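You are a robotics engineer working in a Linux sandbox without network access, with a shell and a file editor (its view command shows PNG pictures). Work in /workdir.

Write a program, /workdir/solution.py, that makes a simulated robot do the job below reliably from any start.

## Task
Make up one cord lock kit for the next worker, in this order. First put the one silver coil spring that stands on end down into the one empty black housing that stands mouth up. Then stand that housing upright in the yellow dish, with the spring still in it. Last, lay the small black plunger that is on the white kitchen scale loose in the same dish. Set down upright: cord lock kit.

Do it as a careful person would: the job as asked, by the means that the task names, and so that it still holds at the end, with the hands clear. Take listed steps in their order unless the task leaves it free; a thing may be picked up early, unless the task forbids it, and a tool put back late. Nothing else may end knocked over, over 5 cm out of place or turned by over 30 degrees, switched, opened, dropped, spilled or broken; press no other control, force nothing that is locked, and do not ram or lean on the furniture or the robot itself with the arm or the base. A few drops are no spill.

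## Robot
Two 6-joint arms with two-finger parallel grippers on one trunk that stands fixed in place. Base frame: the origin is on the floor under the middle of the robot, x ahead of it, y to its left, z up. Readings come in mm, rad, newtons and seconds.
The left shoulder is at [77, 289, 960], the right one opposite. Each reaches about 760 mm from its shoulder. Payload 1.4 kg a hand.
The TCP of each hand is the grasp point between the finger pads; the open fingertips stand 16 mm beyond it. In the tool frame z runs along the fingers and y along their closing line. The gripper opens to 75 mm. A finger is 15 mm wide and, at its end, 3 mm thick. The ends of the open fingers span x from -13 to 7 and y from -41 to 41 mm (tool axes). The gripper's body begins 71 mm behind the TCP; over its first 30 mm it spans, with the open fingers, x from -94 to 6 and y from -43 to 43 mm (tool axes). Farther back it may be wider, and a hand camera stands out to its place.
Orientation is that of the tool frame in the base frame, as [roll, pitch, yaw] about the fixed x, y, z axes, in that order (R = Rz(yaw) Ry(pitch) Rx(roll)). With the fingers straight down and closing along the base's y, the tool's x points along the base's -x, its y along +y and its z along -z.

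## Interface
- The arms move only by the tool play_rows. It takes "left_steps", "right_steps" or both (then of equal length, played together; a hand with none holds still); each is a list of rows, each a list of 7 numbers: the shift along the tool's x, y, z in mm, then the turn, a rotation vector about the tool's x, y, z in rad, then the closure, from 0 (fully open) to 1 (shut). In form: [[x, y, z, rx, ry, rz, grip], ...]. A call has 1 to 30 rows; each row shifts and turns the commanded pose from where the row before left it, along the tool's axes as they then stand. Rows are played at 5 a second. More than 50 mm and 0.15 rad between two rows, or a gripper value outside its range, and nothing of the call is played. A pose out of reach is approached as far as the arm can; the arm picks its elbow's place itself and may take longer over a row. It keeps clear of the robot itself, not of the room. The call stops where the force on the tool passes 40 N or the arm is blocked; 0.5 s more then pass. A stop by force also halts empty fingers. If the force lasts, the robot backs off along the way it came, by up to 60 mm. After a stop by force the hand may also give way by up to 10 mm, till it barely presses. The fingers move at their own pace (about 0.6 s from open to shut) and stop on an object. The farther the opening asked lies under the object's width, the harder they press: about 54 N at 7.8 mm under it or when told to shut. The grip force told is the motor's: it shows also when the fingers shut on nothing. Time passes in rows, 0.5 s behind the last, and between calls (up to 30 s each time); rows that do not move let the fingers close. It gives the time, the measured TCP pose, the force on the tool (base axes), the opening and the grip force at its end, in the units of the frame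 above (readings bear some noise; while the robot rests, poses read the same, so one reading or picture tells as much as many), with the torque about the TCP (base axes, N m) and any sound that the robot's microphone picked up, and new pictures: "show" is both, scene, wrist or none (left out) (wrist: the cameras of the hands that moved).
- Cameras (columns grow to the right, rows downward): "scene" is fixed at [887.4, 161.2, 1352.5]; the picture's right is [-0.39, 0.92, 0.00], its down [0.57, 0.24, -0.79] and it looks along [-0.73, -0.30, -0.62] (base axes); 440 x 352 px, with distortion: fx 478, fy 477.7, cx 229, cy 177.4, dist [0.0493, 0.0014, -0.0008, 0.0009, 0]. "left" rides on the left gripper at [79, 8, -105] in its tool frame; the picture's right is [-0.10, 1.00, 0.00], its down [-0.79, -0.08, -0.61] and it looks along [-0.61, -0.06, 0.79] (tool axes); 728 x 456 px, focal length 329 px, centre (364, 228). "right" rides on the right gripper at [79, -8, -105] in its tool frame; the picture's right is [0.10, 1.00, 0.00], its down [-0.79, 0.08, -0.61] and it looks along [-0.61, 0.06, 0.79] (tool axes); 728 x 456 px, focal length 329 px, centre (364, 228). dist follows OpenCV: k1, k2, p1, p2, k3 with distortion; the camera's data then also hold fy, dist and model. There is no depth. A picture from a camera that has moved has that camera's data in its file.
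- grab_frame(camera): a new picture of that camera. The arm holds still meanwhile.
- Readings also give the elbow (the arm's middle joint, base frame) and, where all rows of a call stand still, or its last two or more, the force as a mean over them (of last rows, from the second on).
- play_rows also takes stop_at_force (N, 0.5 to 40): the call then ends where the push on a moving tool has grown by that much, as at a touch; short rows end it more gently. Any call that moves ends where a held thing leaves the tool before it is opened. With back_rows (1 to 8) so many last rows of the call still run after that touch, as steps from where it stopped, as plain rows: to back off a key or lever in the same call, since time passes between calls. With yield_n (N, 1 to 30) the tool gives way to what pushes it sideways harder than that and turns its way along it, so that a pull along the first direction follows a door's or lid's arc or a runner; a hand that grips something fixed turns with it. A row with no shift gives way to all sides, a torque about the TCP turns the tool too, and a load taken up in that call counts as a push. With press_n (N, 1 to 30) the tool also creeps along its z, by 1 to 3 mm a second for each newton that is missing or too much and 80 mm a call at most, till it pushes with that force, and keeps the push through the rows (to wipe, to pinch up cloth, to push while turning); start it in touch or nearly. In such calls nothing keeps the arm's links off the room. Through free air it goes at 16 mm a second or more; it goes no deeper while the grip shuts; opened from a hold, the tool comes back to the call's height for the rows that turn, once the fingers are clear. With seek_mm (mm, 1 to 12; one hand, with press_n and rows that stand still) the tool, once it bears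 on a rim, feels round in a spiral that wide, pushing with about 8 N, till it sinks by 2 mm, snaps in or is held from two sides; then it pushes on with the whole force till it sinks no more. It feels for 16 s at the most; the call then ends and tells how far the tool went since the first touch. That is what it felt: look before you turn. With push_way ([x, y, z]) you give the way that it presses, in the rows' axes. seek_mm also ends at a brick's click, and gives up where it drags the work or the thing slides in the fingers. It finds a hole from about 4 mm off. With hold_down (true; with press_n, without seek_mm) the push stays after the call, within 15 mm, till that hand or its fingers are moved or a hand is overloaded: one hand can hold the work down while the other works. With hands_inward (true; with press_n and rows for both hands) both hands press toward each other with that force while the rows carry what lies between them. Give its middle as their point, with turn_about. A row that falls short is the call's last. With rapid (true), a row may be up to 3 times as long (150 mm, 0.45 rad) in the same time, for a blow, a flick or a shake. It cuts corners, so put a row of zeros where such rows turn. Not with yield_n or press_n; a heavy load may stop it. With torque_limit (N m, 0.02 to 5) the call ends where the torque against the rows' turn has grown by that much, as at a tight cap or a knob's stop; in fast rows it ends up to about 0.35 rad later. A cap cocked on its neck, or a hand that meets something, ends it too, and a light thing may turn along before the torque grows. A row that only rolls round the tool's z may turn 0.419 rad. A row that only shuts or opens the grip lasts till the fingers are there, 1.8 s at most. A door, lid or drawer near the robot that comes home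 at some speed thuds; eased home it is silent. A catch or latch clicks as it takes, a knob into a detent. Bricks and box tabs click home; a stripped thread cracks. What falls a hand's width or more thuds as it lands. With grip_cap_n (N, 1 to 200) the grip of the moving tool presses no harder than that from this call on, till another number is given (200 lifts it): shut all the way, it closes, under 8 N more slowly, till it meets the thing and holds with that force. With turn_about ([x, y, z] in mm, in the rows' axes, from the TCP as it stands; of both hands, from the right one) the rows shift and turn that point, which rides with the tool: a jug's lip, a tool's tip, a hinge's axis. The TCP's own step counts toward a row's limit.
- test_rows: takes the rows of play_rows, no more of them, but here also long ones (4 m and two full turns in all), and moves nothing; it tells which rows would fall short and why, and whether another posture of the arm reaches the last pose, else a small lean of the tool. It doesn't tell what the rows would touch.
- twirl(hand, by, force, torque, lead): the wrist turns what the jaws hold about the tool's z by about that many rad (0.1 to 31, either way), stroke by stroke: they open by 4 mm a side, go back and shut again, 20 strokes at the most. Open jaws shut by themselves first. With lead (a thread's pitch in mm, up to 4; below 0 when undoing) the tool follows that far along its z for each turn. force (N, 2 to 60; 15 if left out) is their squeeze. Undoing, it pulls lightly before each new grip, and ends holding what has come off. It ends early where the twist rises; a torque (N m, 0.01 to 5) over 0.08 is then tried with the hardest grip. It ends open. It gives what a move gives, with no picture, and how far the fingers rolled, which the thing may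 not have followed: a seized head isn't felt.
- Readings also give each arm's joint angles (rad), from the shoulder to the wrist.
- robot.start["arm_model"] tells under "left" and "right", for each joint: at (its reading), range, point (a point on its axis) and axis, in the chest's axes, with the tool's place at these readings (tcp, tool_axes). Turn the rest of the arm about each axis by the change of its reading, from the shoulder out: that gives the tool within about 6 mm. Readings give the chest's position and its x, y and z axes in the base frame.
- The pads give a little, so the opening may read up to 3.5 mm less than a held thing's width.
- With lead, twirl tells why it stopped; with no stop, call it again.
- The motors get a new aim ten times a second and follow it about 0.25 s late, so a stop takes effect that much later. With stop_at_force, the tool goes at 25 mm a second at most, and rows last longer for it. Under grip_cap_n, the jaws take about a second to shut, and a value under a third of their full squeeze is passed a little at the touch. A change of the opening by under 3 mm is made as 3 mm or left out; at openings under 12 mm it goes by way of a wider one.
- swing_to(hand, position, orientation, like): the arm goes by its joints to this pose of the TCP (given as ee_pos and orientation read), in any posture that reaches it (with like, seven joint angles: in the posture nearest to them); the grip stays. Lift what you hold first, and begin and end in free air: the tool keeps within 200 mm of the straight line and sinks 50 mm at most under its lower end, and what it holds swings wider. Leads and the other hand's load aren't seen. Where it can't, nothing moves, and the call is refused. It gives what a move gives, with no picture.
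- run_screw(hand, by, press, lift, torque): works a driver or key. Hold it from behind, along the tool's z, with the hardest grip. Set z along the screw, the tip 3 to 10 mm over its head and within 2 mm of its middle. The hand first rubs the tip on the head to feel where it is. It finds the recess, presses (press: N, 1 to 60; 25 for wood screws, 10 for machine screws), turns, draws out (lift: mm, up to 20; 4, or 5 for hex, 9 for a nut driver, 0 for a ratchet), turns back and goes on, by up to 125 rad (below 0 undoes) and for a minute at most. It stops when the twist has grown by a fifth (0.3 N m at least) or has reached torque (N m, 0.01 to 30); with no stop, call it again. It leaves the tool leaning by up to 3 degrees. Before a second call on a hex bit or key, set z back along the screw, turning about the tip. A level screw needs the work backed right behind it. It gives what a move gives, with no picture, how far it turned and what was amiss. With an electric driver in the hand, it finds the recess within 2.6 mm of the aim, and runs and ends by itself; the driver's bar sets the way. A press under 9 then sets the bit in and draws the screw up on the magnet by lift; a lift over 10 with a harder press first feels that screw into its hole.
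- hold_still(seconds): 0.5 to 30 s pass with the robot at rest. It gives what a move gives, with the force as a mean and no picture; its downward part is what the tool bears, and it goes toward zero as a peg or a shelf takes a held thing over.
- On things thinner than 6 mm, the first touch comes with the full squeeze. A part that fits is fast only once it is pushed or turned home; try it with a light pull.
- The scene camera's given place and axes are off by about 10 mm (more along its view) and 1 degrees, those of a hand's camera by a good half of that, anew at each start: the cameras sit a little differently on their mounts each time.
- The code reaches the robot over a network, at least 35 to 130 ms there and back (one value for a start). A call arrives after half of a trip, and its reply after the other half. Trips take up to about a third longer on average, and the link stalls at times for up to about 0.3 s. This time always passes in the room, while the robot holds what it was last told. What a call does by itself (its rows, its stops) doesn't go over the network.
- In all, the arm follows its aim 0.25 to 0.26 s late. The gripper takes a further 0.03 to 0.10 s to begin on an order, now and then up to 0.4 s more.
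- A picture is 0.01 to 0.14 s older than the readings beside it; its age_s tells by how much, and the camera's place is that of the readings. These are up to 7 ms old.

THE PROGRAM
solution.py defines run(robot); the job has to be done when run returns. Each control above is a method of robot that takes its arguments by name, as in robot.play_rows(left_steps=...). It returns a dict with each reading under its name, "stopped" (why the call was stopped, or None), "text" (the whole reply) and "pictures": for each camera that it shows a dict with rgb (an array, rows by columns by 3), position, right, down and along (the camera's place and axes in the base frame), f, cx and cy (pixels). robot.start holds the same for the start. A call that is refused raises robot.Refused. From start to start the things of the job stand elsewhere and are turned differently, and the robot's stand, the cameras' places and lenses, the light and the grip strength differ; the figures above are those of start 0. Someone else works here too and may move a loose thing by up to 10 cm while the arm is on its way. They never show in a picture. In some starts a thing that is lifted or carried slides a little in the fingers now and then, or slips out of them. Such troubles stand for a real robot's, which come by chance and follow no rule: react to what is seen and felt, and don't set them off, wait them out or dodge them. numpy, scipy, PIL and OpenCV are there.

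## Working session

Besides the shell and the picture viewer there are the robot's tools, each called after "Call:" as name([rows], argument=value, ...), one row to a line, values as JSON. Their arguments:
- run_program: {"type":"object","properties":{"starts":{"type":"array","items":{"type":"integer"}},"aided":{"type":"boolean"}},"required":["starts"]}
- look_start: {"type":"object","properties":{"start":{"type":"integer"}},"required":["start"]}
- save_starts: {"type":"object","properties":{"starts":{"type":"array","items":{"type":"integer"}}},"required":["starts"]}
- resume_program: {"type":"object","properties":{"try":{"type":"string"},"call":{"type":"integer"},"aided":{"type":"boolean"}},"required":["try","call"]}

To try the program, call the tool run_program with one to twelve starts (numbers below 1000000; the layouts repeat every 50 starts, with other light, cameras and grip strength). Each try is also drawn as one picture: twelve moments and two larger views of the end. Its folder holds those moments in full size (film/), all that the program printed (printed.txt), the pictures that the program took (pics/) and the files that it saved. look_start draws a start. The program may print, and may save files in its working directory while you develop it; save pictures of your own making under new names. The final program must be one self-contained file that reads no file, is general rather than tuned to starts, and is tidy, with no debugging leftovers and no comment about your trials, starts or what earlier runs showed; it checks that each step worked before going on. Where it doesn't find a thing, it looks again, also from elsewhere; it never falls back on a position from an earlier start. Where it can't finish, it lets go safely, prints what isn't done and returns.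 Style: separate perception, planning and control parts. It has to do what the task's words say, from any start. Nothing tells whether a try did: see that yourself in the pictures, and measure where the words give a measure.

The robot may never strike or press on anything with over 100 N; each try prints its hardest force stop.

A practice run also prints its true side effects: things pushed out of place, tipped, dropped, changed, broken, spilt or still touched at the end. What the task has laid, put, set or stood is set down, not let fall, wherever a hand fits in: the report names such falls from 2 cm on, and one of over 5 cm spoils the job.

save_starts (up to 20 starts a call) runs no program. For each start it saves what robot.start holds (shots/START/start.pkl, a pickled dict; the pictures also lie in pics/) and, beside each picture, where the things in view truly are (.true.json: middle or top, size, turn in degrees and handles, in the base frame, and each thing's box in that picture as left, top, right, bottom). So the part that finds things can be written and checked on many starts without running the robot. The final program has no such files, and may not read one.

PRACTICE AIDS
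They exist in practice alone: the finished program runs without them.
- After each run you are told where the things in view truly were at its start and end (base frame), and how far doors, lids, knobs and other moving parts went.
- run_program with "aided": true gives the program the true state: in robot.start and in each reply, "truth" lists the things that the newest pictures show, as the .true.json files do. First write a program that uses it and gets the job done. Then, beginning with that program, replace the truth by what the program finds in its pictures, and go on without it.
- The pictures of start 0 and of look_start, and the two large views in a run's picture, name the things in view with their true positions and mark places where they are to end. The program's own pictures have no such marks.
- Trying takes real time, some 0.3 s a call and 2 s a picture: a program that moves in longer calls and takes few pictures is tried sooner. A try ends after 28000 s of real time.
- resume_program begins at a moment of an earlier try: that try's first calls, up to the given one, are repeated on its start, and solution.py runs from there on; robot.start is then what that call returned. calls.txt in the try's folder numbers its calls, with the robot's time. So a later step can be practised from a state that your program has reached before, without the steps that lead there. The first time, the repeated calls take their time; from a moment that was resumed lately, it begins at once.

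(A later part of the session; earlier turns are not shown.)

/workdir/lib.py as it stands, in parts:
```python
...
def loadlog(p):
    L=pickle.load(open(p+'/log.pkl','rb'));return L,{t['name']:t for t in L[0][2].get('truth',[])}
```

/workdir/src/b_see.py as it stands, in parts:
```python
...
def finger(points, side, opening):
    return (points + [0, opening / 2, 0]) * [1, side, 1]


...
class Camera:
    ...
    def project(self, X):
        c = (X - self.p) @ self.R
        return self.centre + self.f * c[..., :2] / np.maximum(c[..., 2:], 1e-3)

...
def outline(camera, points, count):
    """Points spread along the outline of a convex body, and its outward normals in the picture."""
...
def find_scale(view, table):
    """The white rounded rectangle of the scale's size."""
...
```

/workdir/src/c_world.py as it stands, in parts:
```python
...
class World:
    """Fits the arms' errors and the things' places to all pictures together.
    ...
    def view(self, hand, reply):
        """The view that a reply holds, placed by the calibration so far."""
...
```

```bash
cd /workdir && cat src/b_see.py src/c_world.py
```

```text
# ---------------------------------------------------------------- perception: shapes

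def ring(radius, z, count=32):
    angles = np.arange(count) * 2 * np.pi / count
    return np.c_[radius * np.cos(angles), radius * np.sin(angles), np.full(count, float(z))]


def plate(length, width, z, corner=0.0):
    """The edge of a level rectangle, its length along x, with round corners."""
    arc = ring(1.0, 0.0, 24) @ turn([0, 0, np.pi / 24]).T
    return arc * corner + np.sign(arc) * [length / 2 - corner, width / 2 - corner, 0] + z * UP


SCALE_SIZE, SCALE_TOP = (220.0, 170.0), 18.0
DISH_RADIUS, DISH_RIM, DISH_FLOOR = 60.0, 37.0, 7.0
SPRING_WIDTH, SPRING_LENGTH = 6.0, 17.0
HOUSING_WIDTH, HOUSING_TOP, MOUTH_SIZE, RIM_SIZE = 12.0, 24.0, (11.0, 7.0), (14.5, 10.2)
PLUNGER_LENGTH, PLUNGER_WIDTH, PLUNGER_HEIGHT = 16.0, 11.0, 6.0
TIP = 16.0

SHAPES = {
    "scale": np.vstack([plate(*SCALE_SIZE, z, 20.0) for z in (17.2, 13.5)]),
    "dish": np.vstack([ring(59.2, 36.0), ring(50.0, 14.0), ring(36.0, 0.0)]),
    "spring": np.vstack([ring(SPRING_WIDTH / 2, z, 16) for z in (0.3, SPRING_LENGTH - 0.3)]),
    "housing": plate(*MOUTH_SIZE, HOUSING_TOP),
    "plunger": np.vstack([plate(PLUNGER_LENGTH, PLUNGER_WIDTH, SCALE_TOP + z, 2.0)
                          for z in (0.0, PLUNGER_HEIGHT)]),
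}
# One finger in the tool frame; y counts outward from its pad.
FINGER_END = np.array([[6.0, 0, 16], [6.0, 2.0, 16], [-5.5, 0, 16], [6.0, 13.0, -9], [6.0, 0, -9], [-20.0, 0, -9]])
FINGER_ROOT = np.array([[6.0, 31, -68], [6.0, 27, -45], [6.0, 0, -68], [-52.0, 0, -68]])


def finger(points, side, opening):
    return (points + [0, opening / 2, 0]) * [1, side, 1]


# ---------------------------------------------------------------- perception: pictures

class Camera:
    def __init__(self, p, R, f, centre):
        self.p, self.R, self.f, self.centre = p, R, f, centre

    def project(self, X):
        c = (X - self.p) @ self.R
        return self.centre + self.f * c[..., :2] / np.maximum(c[..., 2:], 1e-3)

    def ray(self, uv):
        xy = (np.asarray(uv) - self.centre) / self.f
        return unit(np.concatenate([xy, np.ones_like(xy[..., :1])], -1) @ self.R.T)

    def on_level(self, uv, z):
        ray = self.ray(uv)
        return self.p + ray * (z - self.p[2]) / np.minimum(ray[..., 2:], -1e-3)

    def pixels_per_mm(self, X):
        return self.f / max((X - self.p) @ self.R[:, 2], 1e-3)

    def slope(self, X, normals):
        """How far each point's image moves along its normal per mm that the point moves."""
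        c = (X - self.p) @ self.R
        along = -(normals * c[:, :2]).sum(1) / c[:, 2]
        return (np.c_[normals, along] * self.f / c[:, 2:]) @ self.R.T


def sample(image, uv, outside=np.nan):
    """Image values at pixel coordinates, in which the first pixel's middle is (0.5, 0.5)."""
    return map_coordinates(image, [uv[..., 1] - 0.5, uv[..., 0] - 0.5], np.float32, order=1, cval=outside)


def blur(image, sigma):
    return cv2.GaussianBlur(image, (0, 0), sigma)


def disc(radius):
    size = 2 * int(round(radius)) + 1
    return cv2.getStructuringElement(cv2.MORPH_ELLIPSE, (size, size))


def fill_hull(mask, uv, value=1):
    hull = cv2.convexHull(np.clip(uv, -2000, 2000).astype(np.float32))
    cv2.fillConvexPoly(mask, np.round((hull - 0.5) * 16).astype(np.int32), value, shift=4)


def outline(camera, points, count):
    """Points spread along the outline of a convex body, and its outward normals in the picture."""
    corners = points[cv2.convexHull(camera.project(points).astype(np.float32), returnPoints=False)[:, 0]]
    following = np.roll(corners, -1, 0)
    sides = camera.project(following) - camera.project(corners)
    lengths = np.linalg.norm(sides, axis=1)
    ends = np.cumsum(lengths)
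    places = (np.arange(count) + 0.5) * ends[-1] / count
    k = np.searchsorted(ends, places)
    back = ((ends[k] - places) / lengths[k])[:, None]
    return following[k] + (corners[k] - following[k]) * back, unit(sides[k] @ [[0, -1], [1, 0]])


def snap(image, uv, normals, reach):
    """The steepest outward fall of the image near each point, and the size of that fall."""
    steps = np.arange(-reach - 1, reach + 1.01, 0.25)
    lines = uv[:, None] + normals[:, None] * steps[:, None]
    across = (normals @ [[0, 1], [-1, 0]])[:, None] * 0.7
    profile = sum(sample(image, lines + k * across) for k in (-1, 0, 1)) / 3
    fall = np.nan_to_num(profile[:, :-4] - profile[:, 4:])
    steps, peak = steps[2:-2], fall.argmax(1)
    near = np.abs(steps - steps[peak][:, None]) <= 1.5
    weight = near * np.clip(fall - 0.3 * fall.max(1, keepdims=True), 0, None) + 1e-9 * near
    whole = np.isfinite(profile).all(1) & (np.abs(steps[peak]) < reach + 0.4)
    return uv + normals * ((weight @ steps) / weight.sum(1))[:, None], fall.max(1) * whole


class Edges:
    """Points of a body's outline (in its own frame), and where a picture shows them."""

    def __init__(self, points, seen, normals, share, place, axes):
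        self.points, self.seen, self.normals = points, seen, normals
        self.share, self.place, self.axes = share, place, axes

    @property
    def yaw(self):
        return np.arctan2(self.axes[1, 0], self.axes[0, 0])


def trace(camera, image, clear, shape, place, axes, freedom, reaches, contrast, count=48, keep=None):
    """Move a convex shape until its outline lies on the image's edges; it is brighter inside.

    freedom is the expected shift (mm) and turn (rad) along the camera's world axes.
    """
    freedom, moved, swell = np.r_[freedom, 0.7], np.zeros(7), 0.0
    for reach in reaches:
        world, normals = outline(camera, place + shape @ axes.T, count)
        points = (world - place) @ axes
        wanted = np.ones(count, bool) if keep is None else keep(points)
        seen, fall = snap(image, camera.project(world) + swell * normals, normals, reach)
        wanted &= sample(clear, camera.project(world), 0) > 0.5
        good = wanted & (fall > contrast) & (sample(clear, seen, 0) > 0.5)
        if good.sum() < 6:
            return None
        points, seen, normals = points[good], seen[good], normals[good]
        for _ in range(4):
            world = place + points @ axes.T
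            error = ((camera.project(world) - seen) * normals).sum(1) + swell
            slope = camera.slope(world, normals)
            J = np.c_[slope, np.cross(world - place, slope), np.ones(len(slope))] * freedom
            weight = 1 / (1 + (error / (0.25 * reach)) ** 2) / (0.3 * reach) ** 2
            step = -np.linalg.solve(J.T @ (J * weight[:, None]) + np.eye(7), J.T @ (weight * error) + moved)
            moved += step
            step *= freedom
            place, axes, swell = place + step[:3], turn(step[3:6]) @ axes, swell + step[6]
    good = np.abs(error) < 1.0
    if good.sum() < 6:
        return None
    return Edges(points[good], seen[good], normals[good], good.sum() / wanted.sum(), place, axes)


class View:
    """One picture of a hand's camera, with the arm's state and what was found in it."""

    def __init__(self, hand, picture, joints, torque, opening):
        self.hand, self.joints, self.torque, self.opening = hand, joints, torque, opening
        self.rgb = np.asarray(picture["rgb"], np.float32)
        self.grey = self.rgb.mean(2)
        self.f, self.centre = picture["f"], np.array([picture["cx"], picture["cy"]], float)
        self.play = np.zeros(6)
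        self.sightings, self.finger_edges = [], []
        self.camera = self.tool_camera = self.tool = self.clear = None

    def mask_gripper(self, margin):
        mask = np.zeros(self.grey.shape, np.uint8)
        for side in (-1, 1):
            for part in (FINGER_END, np.vstack([FINGER_END[3:], FINGER_ROOT])):
                fill_hull(mask, self.tool_camera.project(finger(part, side, self.opening)))
        mask[int(self.tool_camera.project(FINGER_ROOT[2])[1]) - 8:] = 1
        self.clear = 1 - cv2.dilate(mask, disc(margin)).astype(np.float32)

    def yellowness(self):
        red, green, blue = cv2.split(blur(self.rgb, 0.6))
        return (np.minimum(red, green) - blue - 0.6 * np.abs(red - green)) / (red + 40)

    def plan(self, middle, half, step):
        """A square grid on the level of middle, its rows along x, and the grid's pixels."""
        ticks = np.arange(-half, half + step / 2, step)
        grid = middle + np.stack(np.meshgrid(ticks, ticks, [0.0], indexing="ij"), -1)[:, :, 0]
        return grid, self.camera.project(grid)

    def shows(self, X, margin=0):
        """Whether a point and margin pixels around it are in the picture and clear of the gripper."""
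        around = self.camera.project(X) + margin * ring(1.0, 0, 8)[:, :2]
        return bool((sample(self.clear, around, 0) > 0.5).all())


def inside_plate(size, corner, yaw, half, step):
    """For each cell of a plan grid, its depth in mm inside a turned rounded rectangle."""
    ticks = np.arange(-half, half + step / 2, step)
    cells = np.stack(np.meshgrid(ticks, ticks, indexing="ij"), -1) @ turn(yaw * UP)[:2, :2]
    beyond = np.abs(cells) - np.array(size) / 2 + corner
    return corner - np.linalg.norm(np.maximum(beyond, 0), axis=-1) - np.minimum(beyond.max(-1), 0)


# ---------------------------------------------------------------- perception: the things

SLIDE = (20, 20, 1e-6, 1e-6, 1e-6, 1e-6)
SLIDE_AND_TURN = (20, 20, 1e-6, 1e-6, 1e-6, 0.3)
LOOSE = (20, 20, 10, 0.04, 0.04, 0.1)


def find_fingers(view):
    """The outlines of the fingers' ends where they stand against something white."""
    camera, found = view.tool_camera, []
    everywhere = np.ones_like(view.grey)
    ground = cv2.dilate(view.grey, disc(9))
    for side in (-1, 1):
        shape = finger(FINGER_END, side, view.opening)
        tip = camera.project(shape[0])
        ticks = np.arange(-26.0, 27.0)
        window = tip + np.stack(np.meshgrid(ticks * 0.75, ticks), -1)
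        patch = sample(view.grey, window, 0)
        level = np.percentile(patch, 80)
        if level < 110 or view.opening < 28:
            continue
        count, labels = cv2.connectedComponents((patch < 0.55 * level).astype(np.uint8))
        rooted = np.bincount(labels[-1], minlength=count)[1:]
        if not rooted.any():
            continue
        rows, columns = np.nonzero(labels == 1 + rooted.argmax())
        if rows.min() == 0:
            continue
        top = rows <= rows.min() + 1
        shift = camera.R[:, :2] @ (window[rows[top], columns[top]].mean(0) - tip) / camera.pixels_per_mm(shape[0])
        edges = trace(camera, -100 * view.grey / (ground + 1), everywhere, shape, shift, np.eye(3),
                      (3, 3, 3, 0.01, 0.01, 0.01), (5, 3, 2, 2), 12, 120, lambda points: points[:, 2] > 0)
        if edges is not None and edges.share > 0.85:
            found.append(edges)
    return found


def find_scale(view, table):
    """The white rounded rectangle of the scale's size."""
    grid, uv = view.plan(np.array([500.0, 0.0, table + SCALE_TOP]), 500, 5)
    white = view.rgb.min(2)
    known = sample(view.clear, uv, 0) > 0.5
    values = sample(white, uv, 0)
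    if known.sum() < 500:
        return None
    level = max(1.9 * np.percentile(values[known], 25), 0.5 * np.percentile(values[known], 98))
    signs = (np.where(values > level, 1, -1) * known).astype(np.float32)
    best = (0.0, None, None)
    for yaw in np.arange(0, np.pi, np.pi / 24):
        depth = inside_plate(SCALE_SIZE, 20, yaw, 170, 5)
        inner, outer = depth > 0, (depth <= 0) & (depth > -25)
        score = np.minimum(*(cv2.filter2D(signs, -1, (k / np.abs(k).sum()).astype(np.float32),
                                          borderType=cv2.BORDER_CONSTANT) for k in (1.0 * inner, -1.0 * outer)))
        k = np.unravel_index(score.argmax(), score.shape)
        if score[k] > best[0]:
            best = (score[k], grid[k] - SCALE_TOP * UP, yaw)
    return trace_scale(view, best[1], best[2], (14, 10, 6, 4, 2.5, 2)) if best[0] > 0.35 else None


def trace_scale(view, place, yaw, reaches):
    edges = trace(view.camera, view.rgb.min(2), view.clear, SHAPES["scale"], place, turn(yaw * UP),
                  LOOSE, reaches, 15, 140)
    return edges if edges is not None and edges.share > 0.75 and len(edges.points) >= 30 else None


def find_dish(view, table):
    """The yellow blob that has the outline of the dish."""
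    yellow = view.yellowness()
    mask = cv2.morphologyEx(((yellow > 0.2) & (view.clear > 0.5)).astype(np.uint8), cv2.MORPH_OPEN, disc(2))
    count, labels, stats, middles = cv2.connectedComponentsWithStats(mask)
    for k in 1 + np.argsort(-stats[1:, cv2.CC_STAT_AREA])[:3]:
        place = view.camera.on_level(middles[k], table + 25) - 25 * UP
        size = DISH_RADIUS * view.camera.pixels_per_mm(place)
        if stats[k, cv2.CC_STAT_AREA] < 0.3 * size ** 2 or size < 15:
            continue
        edges = trace(view.camera, 100 * np.clip(yellow, -0.05, 0.3), view.clear, SHAPES["dish"], place,
                      np.eye(3), (30, 30, 4, 0.01, 0.01, 1e-6), (0.5 * size, 0.3 * size, 8, 4, 3, 3), 4, 80)
        if edges is not None and edges.share > 0.6 and len(edges.points) >= 30:
            return edges
    return None


# ---------------------------------------------------------------- perception: calibration

class Thing:
    """A thing on the table, for as long as it stays in one place."""

    def __init__(self, name, place, yaw):
        self.name, self.pose = name, np.array([place[0], place[1], yaw])
        self.seen = 0


class World:
    """Fits the arms' errors and the things' places to all pictures together.

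    An arm's errors are its joints' offsets, their sag under load, the shift and turn of the
    camera on its mount and how far bright things bleed in its pictures. Each picture also
    has the play that the joints had at that moment.
    """

    OFFSET, SAG, SHIFT, SPIN, BLEED = slice(0, 6), slice(6, 12), slice(12, 15), slice(15, 18), 18
    ARM_SPREAD = np.r_[[0.03] * 6, [1e-6, 0.002, 0.004, 0.02, 0.02, 1e-6], [5.0] * 3, [0.008] * 3, 0.5]
    PLAY_SPREAD = np.array([0.0025, 0.0015, 0.0015, 0.0015, 0.002, 0.002])
    TABLE, TABLE_SPREAD = 750.0, 5.0
    PIXEL_SPREAD = {"scale": 0.15, "dish": 0.6, "spring": 0.35, "housing": 0.2, "plunger": 1.5}

    def __init__(self, start):
        self.kinematics = {hand: Kinematics(start, hand) for hand in HANDS}
        self.errors = {hand: np.zeros(19) for hand in HANDS}
        self.mounts = {}
        for hand, kinematics in self.kinematics.items():
            p, R = kinematics.forward(kinematics.at)
            place, axes = self.camera_reading(start["pictures"][hand])
            self.mounts[hand] = R.T @ (place - p), R.T @ axes
        self.table = self.TABLE
        self.views, self.things = [], {}

    @staticmethod
    def camera_reading(picture):
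        axes = np.array([picture["right"], picture["down"], picture["along"]], float).T
        return np.array(picture["position"], float), Rotation.from_matrix(axes).as_matrix()

    def view(self, hand, reply):
        """The view that a reply holds, placed by the calibration so far."""
        picture, kinematics = reply["pictures"][hand], self.kinematics[hand]
        place, axes = self.camera_reading(picture)
        R = axes @ self.mounts[hand][1].T
        read = np.array(reply[hand + "_joint angles"])[Kinematics.JOINTS]
        joints = kinematics.inverse(place - R @ self.mounts[hand][0], R, read, -0.1, -0.1)[0]
        view = View(hand, picture, joints, kinematics.gravity(joints), reply[hand + "_width"])
        self.place_view(view)
        view.mask_gripper(5 if any(v.finger_edges for v in self.views if v.hand == hand) else 20)
        return view

    def joint_errors(self, hand, torque):
        return self.errors[hand][self.OFFSET] + self.errors[hand][self.SAG] * torque

    def place_view(self, view):
        errors, (shift, axes) = self.errors[view.hand], self.mounts[view.hand]
        q = view.joints + self.joint_errors(view.hand, view.torque) + view.play
        p, R, joint_axes, joint_points = self.kinematics[view.hand].chain(q)
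        shift, axes = shift + errors[self.SHIFT], turn(errors[self.SPIN]) @ axes
        view.tool = p, R
        view.tool_camera = Camera(shift, axes, view.f, view.centre)
        view.camera = Camera(p + R @ shift, R @ axes, view.f, view.centre)
        return joint_axes, joint_points

    def place(self, thing):
        return np.r_[thing.pose[:2], self.table]

    def note(self, view, name, edges, tolerance):
        """Take in a sighting. One farther than tolerance from the last place starts a new place."""
        thing = self.things.get(name)
        if thing is None or np.linalg.norm(edges.place[:2] - thing.pose[:2]) > tolerance:
            thing = self.things[name] = Thing(name, edges.place, edges.yaw)
        if name in ("spring", "dish"):
            edges.points = edges.points @ turn(edges.yaw * UP).T
            thing.pose[2] = 0.0
        elif abs(wrap(edges.yaw - thing.pose[2])) > np.pi / 2:
            edges.points = edges.points * [-1, -1, 1]
        thing.seen += 1
        view.sightings.append((thing, edges))

    def equations(self, view, columns, size):
        """The view's weighted pixel errors, and their slopes by the unknowns and by its play."""
        joint_axes, joint_points = self.place_view(view)
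        arm, bleed = columns[view.hand], self.errors[view.hand][self.BLEED]
        errors, slopes = [], []
        for thing, edges in [(None, edges) for edges in view.finger_edges] + view.sightings:
            J = np.zeros((len(edges.points), size + 6))
            own = J[:, arm:arm + 19]
            if thing is None:
                camera, R, X, spread = view.tool_camera, np.eye(3), edges.points, 0.15
            else:
                camera, R, spread = view.camera, view.tool[1], self.PIXEL_SPREAD[thing.name]
                arms = edges.points @ turn(thing.pose[2] * UP).T
                X = self.place(thing) + arms
            error = ((camera.project(X) - edges.seen) * edges.normals).sum(1)
            slope = camera.slope(X, edges.normals)
            own[:, self.SHIFT] = -slope @ R
            own[:, self.SPIN] = -np.cross(X - camera.p, slope) @ R
            if thing is not None:
                by_joint = -np.einsum("njk,nk->nj", np.cross(joint_axes, X[:, None] - joint_points), slope)
                own[:, self.OFFSET], own[:, self.SAG], J[:, size:] = by_joint, by_joint * view.torque, by_joint
                J[:, 0] = slope[:, 2]
                J[:, columns[thing]:columns[thing] + 2] = slope[:, :2]
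                if thing.name not in ("spring", "dish"):
                    J[:, columns[thing] + 2] = np.cross(arms, slope)[:, 2]
            if thing is None or thing.name == "scale":
                own[:, self.BLEED] = -1 if thing is None else 1
                error = error + bleed * own[:, self.BLEED]
            else:
                error, J = error - error.mean(), J - J.mean(0)
            weight = 1 / (spread * np.sqrt(len(error) / 4)) / np.sqrt(1 + np.mean(error ** 2) / (4 * spread + 1) ** 2)
            errors.append(error * weight)
            slopes.append(J * weight)
        return np.concatenate(errors), np.vstack(slopes)

    def adjust(self, view, rounds=3):
        """Add a view and fit everything anew."""
        if view.sightings or view.finger_edges:
            self.views.append(view)
        things = list({thing: None for v in self.views for thing, _ in v.sightings})
        columns = {hand: 1 + 19 * k for k, hand in enumerate(HANDS)}
        columns.update({thing: 39 + 3 * k for k, thing in enumerate(things)})
        size = 39 + 3 * len(things)
        firmness = 1 / np.r_[self.TABLE_SPREAD, self.ARM_SPREAD, self.ARM_SPREAD, [1e3, 1e3, 3] * len(things)] ** 2
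        for _ in range(rounds):
            now = np.r_[self.table - self.TABLE, *self.errors.values(), np.zeros(size - 39)]
            H, g, plays = np.diag(firmness), firmness * now, []
            for v in self.views:
                error, J = self.equations(v, columns, size)
                shared, own = J[:, :size], J[:, size:]
                inverse = np.linalg.inv(own.T @ own + np.diag(self.PLAY_SPREAD ** -2))
                link, pull = shared.T @ own, own.T @ error + v.play / self.PLAY_SPREAD ** 2
                H += shared.T @ shared - link @ inverse @ link.T
                g += shared.T @ error - link @ inverse @ pull
                plays.append((inverse, link, pull))
            step = -np.linalg.solve(H, g)
            self.table += step[0]
            for hand in HANDS:
                self.errors[hand] += step[columns[hand]:columns[hand] + 19]
            for thing in things:
                thing.pose += step[columns[thing]:columns[thing] + 3]
            for v, (inverse, link, pull) in zip(self.views, plays):
                v.play -= inverse @ (pull + link.T @ step)
        self.place_view(view)
```

```bash
cd /workdir && cat lib.py t1.py solution.py mont.py crops.py
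```

```text
import pickle,json,glob,sys,time
for _f in ('a_geom','b_see','c_world'): exec(compile(open(f'/workdir/src/{_f}.py').read(),_f,'exec'),globals())
np.set_printoptions(suppress=True,linewidth=220,precision=2)
def loadlog(p):
    L=pickle.load(open(p+'/log.pkl','rb'));return L,{t['name']:t for t in L[0][2].get('truth',[])}
exec(open('lib.py').read())
ALL=[]
for s in (4,15,17,12,2,9):
    L,T=loadlog(f'runs/005_start{s}');W=World(L[0][2]);out=''
    t0=time.time()
    for tag,st,r in L[1:]:
        if not r.get('pictures'): continue
        v=W.view(st['h'],r)
        if tag=='scale':
            v.finger_edges=find_fingers(v);e=find_scale(v,W.table)
            out+=' %s%d:%s'%(st['h'][0],len(v.finger_edges),'-' if e is None else '%d/%.2f'%(len(e.points),e.share))
            if e: W.note(v,'scale',e,60)
            W.adjust(v,4)
            ALL+=[(s,v.hand,v.opening,W.mounts[v.hand],e) for e in v.finger_edges]
    print(s,out,round(time.time()-t0,1))
    print('  scale',W.things['scale'].pose,T['kitchen scale']['centre'],'table',W.table)
    for h in HANDS: print('  ',h,W.errors[h][:6]*57.3,W.errors[h][7:11]*57.3,W.errors[h][12:15],W.errors[h][15:18]*57.3,W.errors[h][18].round(2))
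pickle.dump([(s,h,o,m,e.points,e.seen,e.normals) for s,h,o,m,e in ALL],open('fingers.pkl','wb'))
import cv2
import numpy as np
from scipy.ndimage import map_coordinates
from scipy.spatial.transform import Rotation

UP = np.array([0.0, 0.0, 1.0])
HANDS = ("right", "left")


def unit(v):
    return v / np.linalg.norm(v, axis=-1, keepdims=True)


def turn(rotvec):
    return cv2.Rodrigues(np.asarray(rotvec, float))[0]


def rotvec(R):
    return Rotation.from_matrix(R).as_rotvec()


def wrap(angle, period=2 * np.pi):
    return (angle + period / 2) % period - period / 2


def heading(yaw):
    return np.array([np.cos(yaw), np.sin(yaw), 0.0])


def tool_axes(yaw, pitch=0.0):
    """Fingers down, leaning forward by pitch toward the heading yaw; they close level."""
    return turn(yaw * UP) @ turn([0, -pitch, 0]) @ np.diag([-1.0, 1.0, -1.0])


class Kinematics:
    """The six moving joints of one arm."""

    JOINTS = [0, 1, 3, 4, 5, 6]
    LINK_KG = (0.0, 1.4, 1.0, 0.45, 0.4, 0.7)

    def __init__(self, start, hand):
        model = start["arm_model"][hand]
        self.at, self.range, self.point, axis = (
            np.array(model[key], float)[self.JOINTS] for key in ("at", "range", "point", "axis"))
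        self.axis = unit(axis)
        self.tcp = np.array(model["tcp"], float)
        self.axes = Rotation.from_matrix(np.array(model["tool_axes"]).T).as_matrix()
        self.chest = np.array(start["chest position"], float)
        self.shoulder = self.chest + self.point[0]

    def chain(self, q):
        """The tool's pose, and each joint's axis and place."""
        R, t, axes, points = np.eye(3), self.chest, [], []
        for axis, point, change in zip(self.axis, self.point, q - self.at):
            axes.append(R @ axis)
            points.append(R @ point + t)
            R = R @ turn(axis * change)
            t = points[-1] - R @ point
        return R @ self.tcp + t, R @ self.axes, np.array(axes), np.array(points)

    def forward(self, q):
        return self.chain(q)[:2]

    def jacobian(self, q):
        p, _, axes, points = self.chain(q)
        return np.vstack([np.cross(axes, p - points).T, axes.T])

    def gravity(self, q):
        """Rough torque of the arm's own weight at each joint, in N m."""
        p, _, axes, points = self.chain(q)
        middles = (points + np.vstack([points[1:], p])) / 2
        weights = -9.81e-3 * np.array(self.LINK_KG)[:, None] * UP
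        return np.array([axes[j] @ np.cross(middles[j:] - points[j], weights[j:]).sum(0)
                         for j in range(6)])

    def inverse(self, p, R, q, margin=0.0, bend=0.0):
        """Joints nearest to the pose within the limits, and by how many mm they miss it."""
        low, high = self.range[:, 0] + margin, self.range[:, 1] - margin
        low[2] = STRAIGHT_ELBOW + bend
        weight = np.array([1, 1, 1, 150, 150, 150.0])
        q = np.clip(q, low, high)
        for _ in range(60):
            here, axes = self.forward(q)
            miss = np.r_[p - here, rotvec(R @ axes.T)] * weight
            J = self.jacobian(q) * weight[:, None]
            push = J.T @ miss
            J[:, ((q <= low) & (push < 0)) | ((q >= high) & (push > 0))] = 0
            step = np.linalg.solve(J.T @ J + 4 * np.eye(6), J.T @ miss)
            if np.abs(step).max() < 1e-6:
                break
            q = np.clip(q + step * min(1, 0.3 / np.abs(step).max()), low, high)
        return q, np.linalg.norm(miss)

    def bearing(self, p):
        """The heading from the shoulder to a point."""
        return np.arctan2(p[1] - self.shoulder[1], p[0] - self.shoulder[0])

    def distance(self, p):
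        return np.hypot(p[0] - self.shoulder[0], p[1] - self.shoulder[1])

    def posture(self, p, R, margin=0.1, bend=0.45):
        """Joints for the pose with room to spare, or None."""
        first = self.at[0] + self.axis[0, 2] * wrap(self.bearing(p) - self.bearing(self.chest + self.point[2]))
        q, miss = self.inverse(p, R, np.array([first, 0.6, 1.4, 0.8, 1.57, 0.0]), margin, bend)
        return q if miss < 0.2 else None


STRAIGHT_ELBOW = 0.24
import pickle
LOG=[]
def pose(r,h): return np.array(r[h+'_ee_pos'],float), Rotation.from_euler('xyz',r[h+'_orientation']).as_matrix()
class A:
    def __init__(s,robot,h):
        s.robot=robot;s.h=h;s.p,s.R=pose(robot.start,h);s.g=0;s.r=robot.start;s.K=Kinematics(robot.start,h);s.q=s.K.at.copy()
    def go(s,p,R,w=None,show='none',tag='',hold=1):
        if w is not None: s.g=1-w/75
        p=np.array(p,float);rv=rotvec(s.R.T@R);p0,R0=s.p,s.R
        n=int(max(1,np.ceil(np.linalg.norm(p-s.p)/35),np.ceil(np.linalg.norm(rv)/0.12)))
        rows=[]
        for i in range(n):
            s.q,_=s.K.inverse(p0+(p-p0)*(i+1)/n,R0@turn(rv*(i+1)/n),s.q,0.05,0.15)
            pp,RR=s.K.forward(s.q)
            rows.append([float(x) for x in list(s.R.T@(pp-s.p))+list(rotvec(s.R.T@RR))+[s.g]]);s.p,s.R=pp,RR
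        rows+=[[0,0,0,0,0,0,s.g]]*hold
        r=s.robot.play_rows(**{s.h+'_steps':rows},show=show);s.r=r
        mp,mR=pose(r,s.h)
        if np.linalg.norm(mp-s.p)>14 or r['stopped'] or 'reach' in r['text']:
            print(s.h,tag,s.p.round(),(mp-s.p).round(1),r['stopped'],[l for l in r['text'].split('\n') if 'reach' in l]); s.p,s.R=mp,mR
        LOG.append((tag,dict(p=s.p,R=s.R,g=s.g,h=s.h),r))
    def pitch(s,p,yaw,lo=0):
        for d in range(lo,56,4):
            if s.K.posture(p,tool_axes(yaw,np.radians(d))) is not None: return tool_axes(yaw,np.radians(d))
def run(robot):
    T={t['name']:t for t in robot.start['truth']}
    LOG.append(('start',None,robot.start))
    sc=np.array(T['kitchen scale']['centre'])+[0,0,9]
    arms={h:A(robot,h) for h in HANDS}
    def park(a): a.go(a.K.shoulder*[1,1,0]+[220,np.sign(a.K.shoulder[1])*90,1005],tool_axes(np.sign(a.K.shoulder[1])*.3))
    park(arms['left']);park(arms['right'])
    for h,a in arms.items():
        b=a.K.bearing(sc)
        for i,(dy,pt,ro,d,w) in enumerate([(0,15,0,190,50),(-45,0,0,150,50),(-45,20,10,110,50),(0,5,-12,100,30),(45,0,0,150,50),(40,20,0,110,60),(0,30,12,150,10)]):
            for pp in range(pt,50,5):
                R=tool_axes(b+np.radians(dy),np.radians(pp))@turn([np.radians(ro),0,0])
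                p=sc-R@(unit(np.array([-74,0,121.]))*d+[0,0,16])
                if p[2]>815 and a.K.posture(p,R) is not None:
                    a.go(p,R,w,'wrist','scale');break
        for name,tag,z0 in (('cord lock plunger','plunger',768),('cord lock housing with spring','housing',770),('coil spring','spring',765),('yellow dish','dish',790)):
            t=T[name];c=np.array(t.get('centre',t.get('top')));b=a.K.bearing(c)
            if tag!='dish' and a.K.distance(c)>590: continue
            views=[(0,0,130,-30),(.6,0,70,0),(0,0,45,0),(-.7,0,45,0),(0,44,45,0)] if tag!='dish' else [(0,0,110,-60),(0,0,50,-15)]
            for dy,pt,dz,back in views:
                p=np.r_[c[:2],z0+dz]+heading(b)*back;R=a.pitch(p,b+dy,pt)
                if R is None: continue
                a.go(p,R,24,'wrist',tag)
            a.go(a.p+[0,0,60]-heading(b)*30,a.R)
        park(a)
    pickle.dump(LOG,open('log.pkl','wb'))
import cv2,sys,numpy as np
def mont(starts,out):
    rows=[]
    for s in starts:
        ims=[cv2.imread(f'shots/{s}/pics/000_{c}.png') for c in ['scene','left','right']]
        ims[0]=cv2.resize(ims[0],(570,456))
        r=np.hstack(ims); cv2.putText(r,str(s),(5,25),0,1,(0,255,0),2); rows.append(r)
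    cv2.imwrite(out,np.vstack(rows))
mont([int(a) for a in sys.argv[1:]],'m.png')
import pickle,numpy as np,cv2,sys
from scalefit import proj,campose
def crop(img,u,w=36,k=3,gam=.6):
    a=cv2.getRectSubPix(img,(2*w,2*w),(float(u[0]),float(u[1])))
    return cv2.resize((255*(a[:,:,::-1]/255.)**gam).astype(np.uint8),None,fx=k,fy=k,interpolation=cv2.INTER_CUBIC)
if __name__=='__main__':
  rows=[]
  for s in (4,15,17,12,2,9):
    L=pickle.load(open(f'runs/005_start{s}/log.pkl','rb'));T={t['name']:t for t in L[0][2]['truth']}
    row=[]
    for tag,name,sel in(('housing','cord lock housing with spring',(2,3,4,-3)),('spring','coil spring',(2,4,-3))):
        E=[e for e in L[1:] if e[0]==tag]
        for i in sel:
            _,st,r=E[i];pic=r['pictures'][st['h']]
            row.append(crop(pic['rgb'],proj(np.array(T[name]['centre']),*campose(pic))))
    rows.append(np.hstack(row))
  cv2.imwrite('m.png',np.vstack(rows))
```

```bash
cd /workdir && cat > d1.py <<'E'
exec(open('lib.py').read())
s=int(sys.argv[1])
L,T=loadlog(f'runs/005_start{s}');W=World(L[0][2])
ims=[]
for tag,st,r in L[1:]:
    if tag!='scale' or not r.get('pictures'): continue
    v=W.view(st['h'],r)
    im=v.rgb[:,:,::-1].astype(np.uint8).copy()
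    for side in (-1,1):
        w,n=outline(v.tool_camera,finger(FINGER_END,side,v.opening),60)
        for u,nn in zip(v.tool_camera.project(w),n):
            cv2.line(im,tuple(np.round(u).astype(int)),tuple(np.round(u+nn*3).astype(int)),(0,0,255),1)
    cs,_=cv2.findContours((v.clear>0.5).astype(np.uint8),cv2.RETR_LIST,cv2.CHAIN_APPROX_NONE)
    cv2.drawContours(im,cs,-1,(0,255,0),1)
    e=find_scale(v,W.table)
    if e:
        for u in e.seen: cv2.circle(im,tuple(np.round(u).astype(int)),2,(255,0,255),-1)
    cv2.putText(im,'%s %s'%(st['h'],e and round(e.share,2)),(5,25),0,1,(0,255,255),2)
    ims.append(cv2.resize(im,None,fx=.68,fy=.68,interpolation=cv2.INTER_AREA))
while len(ims)%4: ims.append(0*ims[0])
cv2.imwrite('m.png',np.vstack([np.hstack(ims[i:i+4]) for i in range(0,len(ims),4)]))
E
python d1.py 17
```

```text
(no output)
```

View /workdir/m.png

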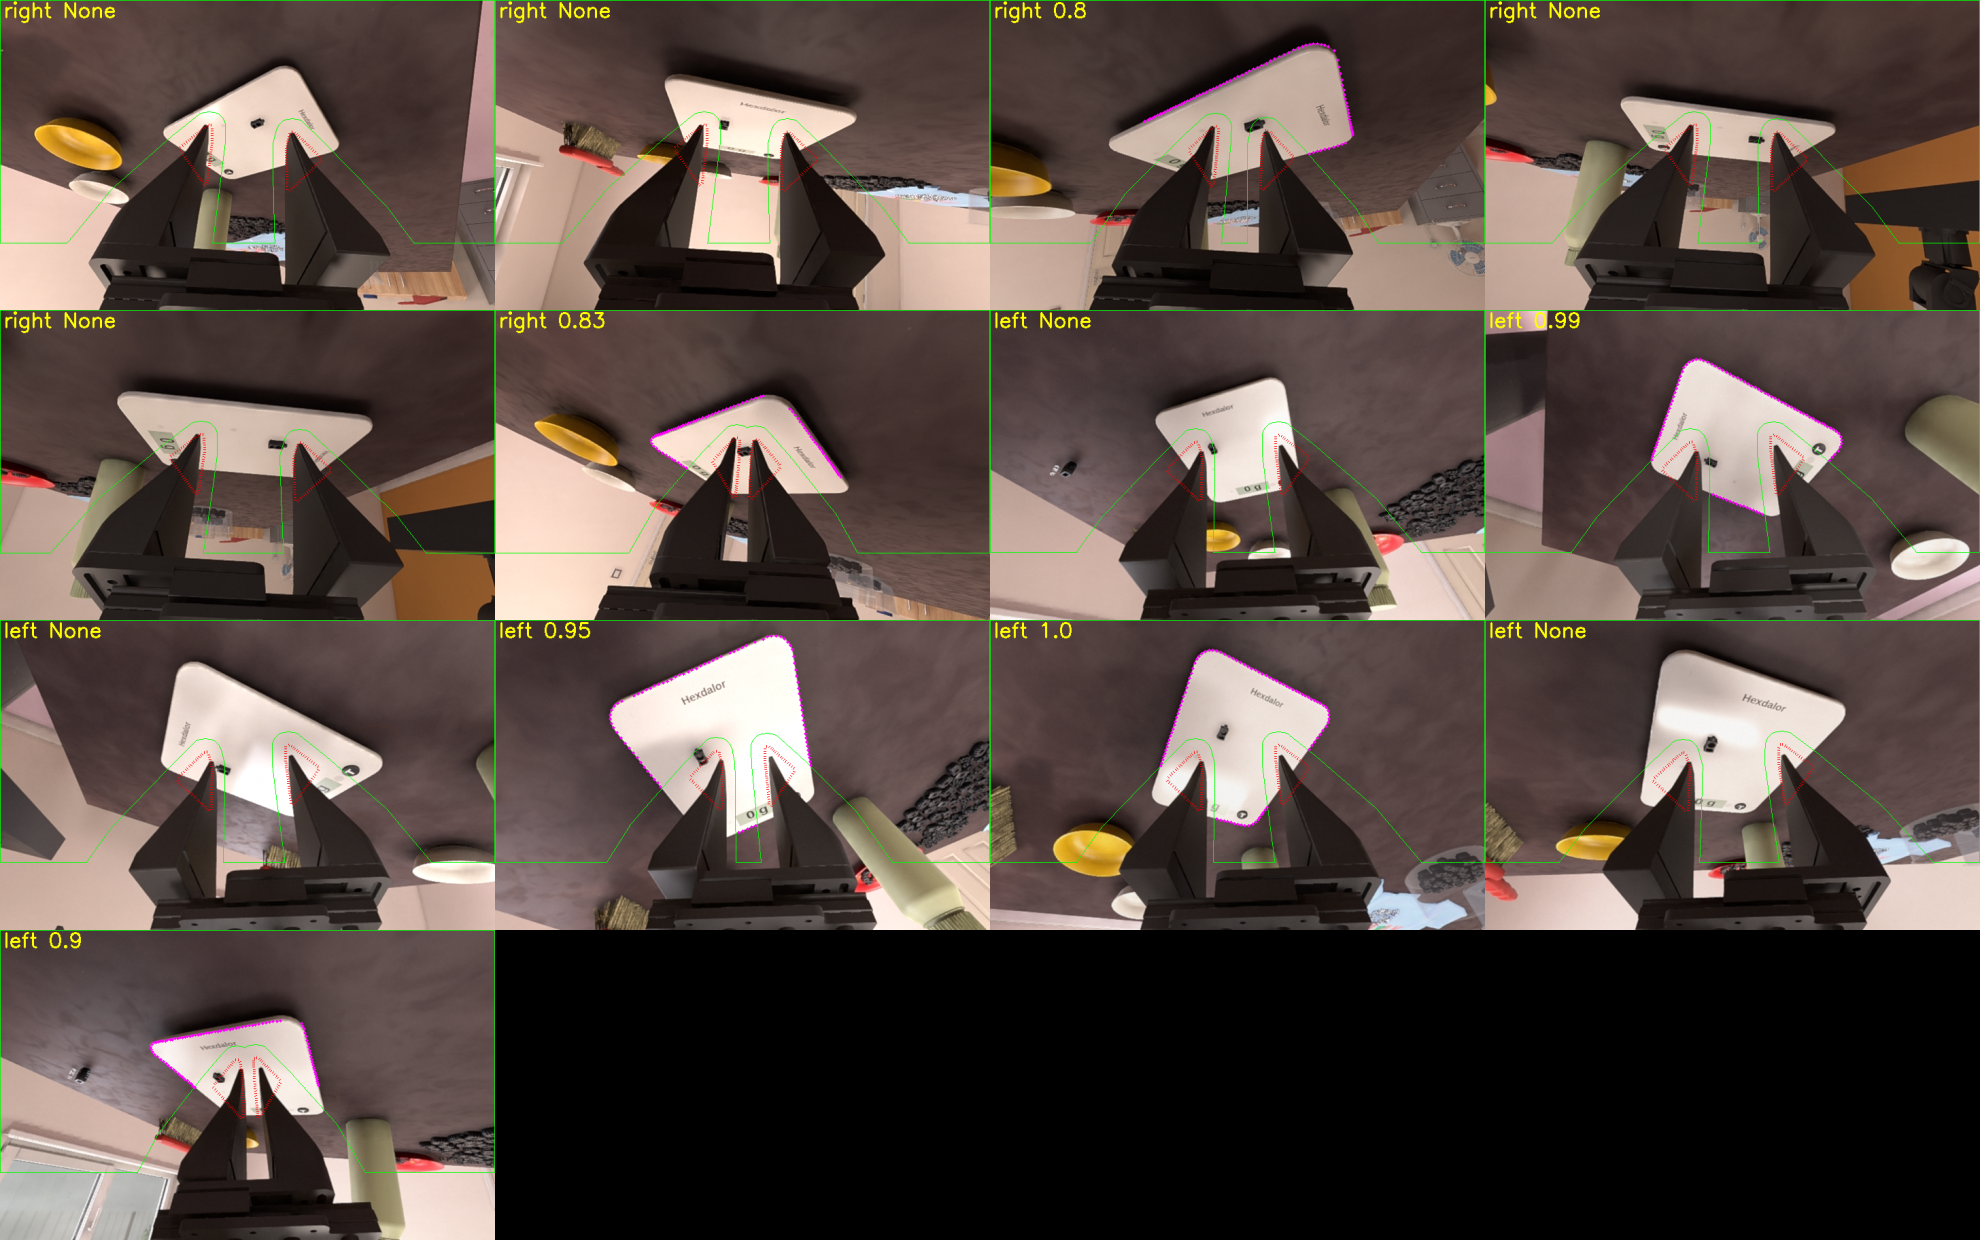

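```bash
cd /workdir && cat > d2.py <<'E'
exec(open('lib.py').read())
ims=[]
for s,idx in ((17,(9,11,12)),(4,(0,3,6)),(2,(0,3,10))):
  L,T=loadlog(f'runs/005_start{s}');W=World(L[0][2])
  E=[e for e in L[1:] if e[0]=='scale' and e[2].get('pictures')]
  for i in idx:
    tag,st,r=E[i]
    v=W.view(st['h'],r)
    im=(255*(v.rgb[140:300,260:470,::-1]/255)**.5).astype(np.uint8).copy()
    im=cv2.resize(im,None,fx=3,fy=3,interpolation=cv2.INTER_CUBIC)
    cv2.putText(im,'%s %s %.0f'%(s,st['h'],v.opening),(5,25),0,1,(0,0,255),2)
    ims.append(im)
cv2.imwrite('m.png',np.vstack([np.hstack(ims[i:i+3]) for i in range(0,len(ims),3)]))
E
python d2.py
```

```text
Traceback (most recent call last):
  File "/workdir/d2.py", line 7, in <module>
    tag,st,r=E[i]
             ~^^^
IndexError: list index out of range
```

View /workdir/m.png

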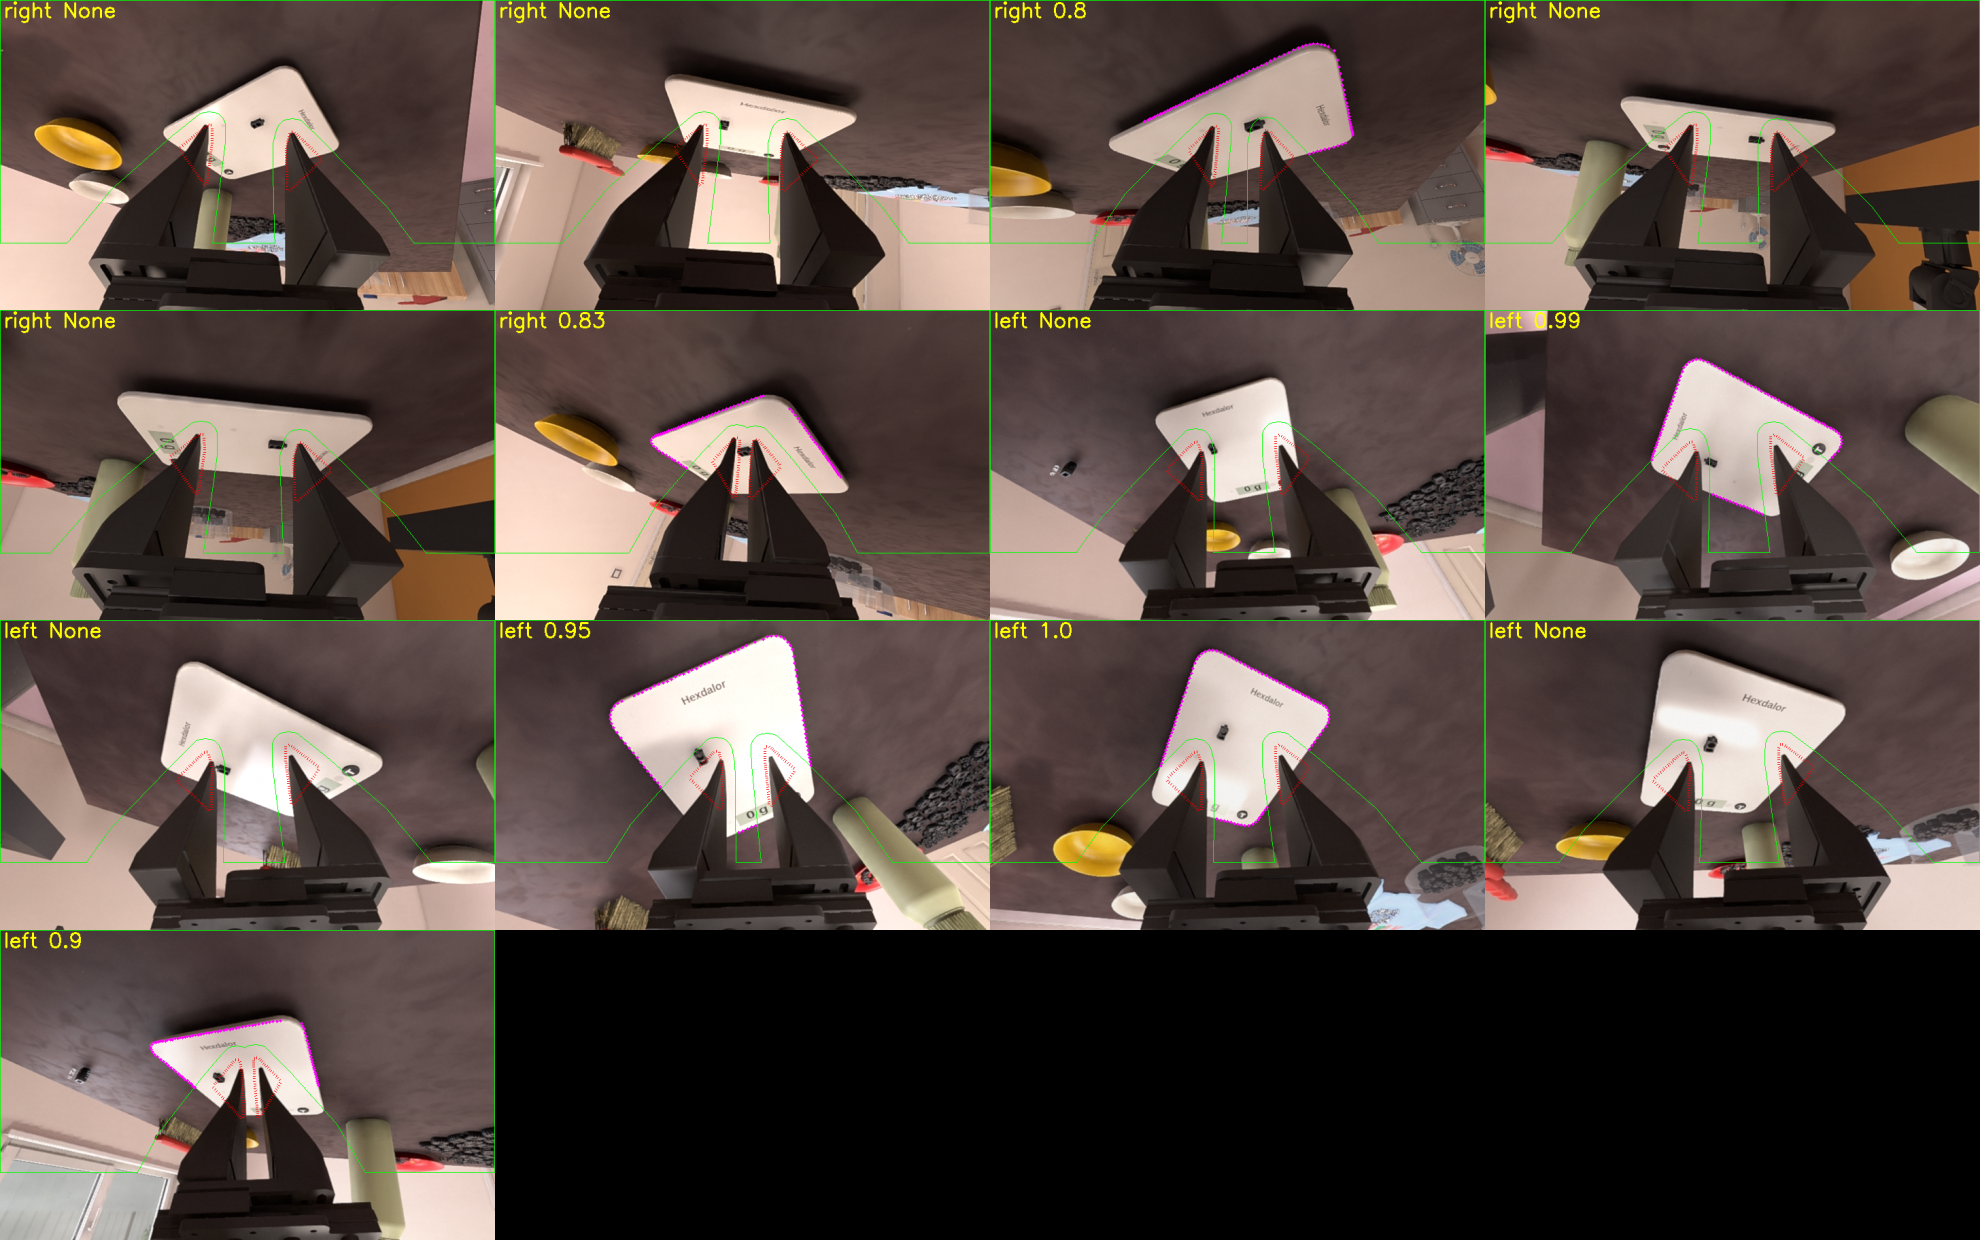

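```bash
cd /workdir && sed -i 's/tag,st,r=E\[i\]/tag,st,r=E[min(i,len(E)-1)]/' d2.py && python d2.py
```

```text
(no output)
```

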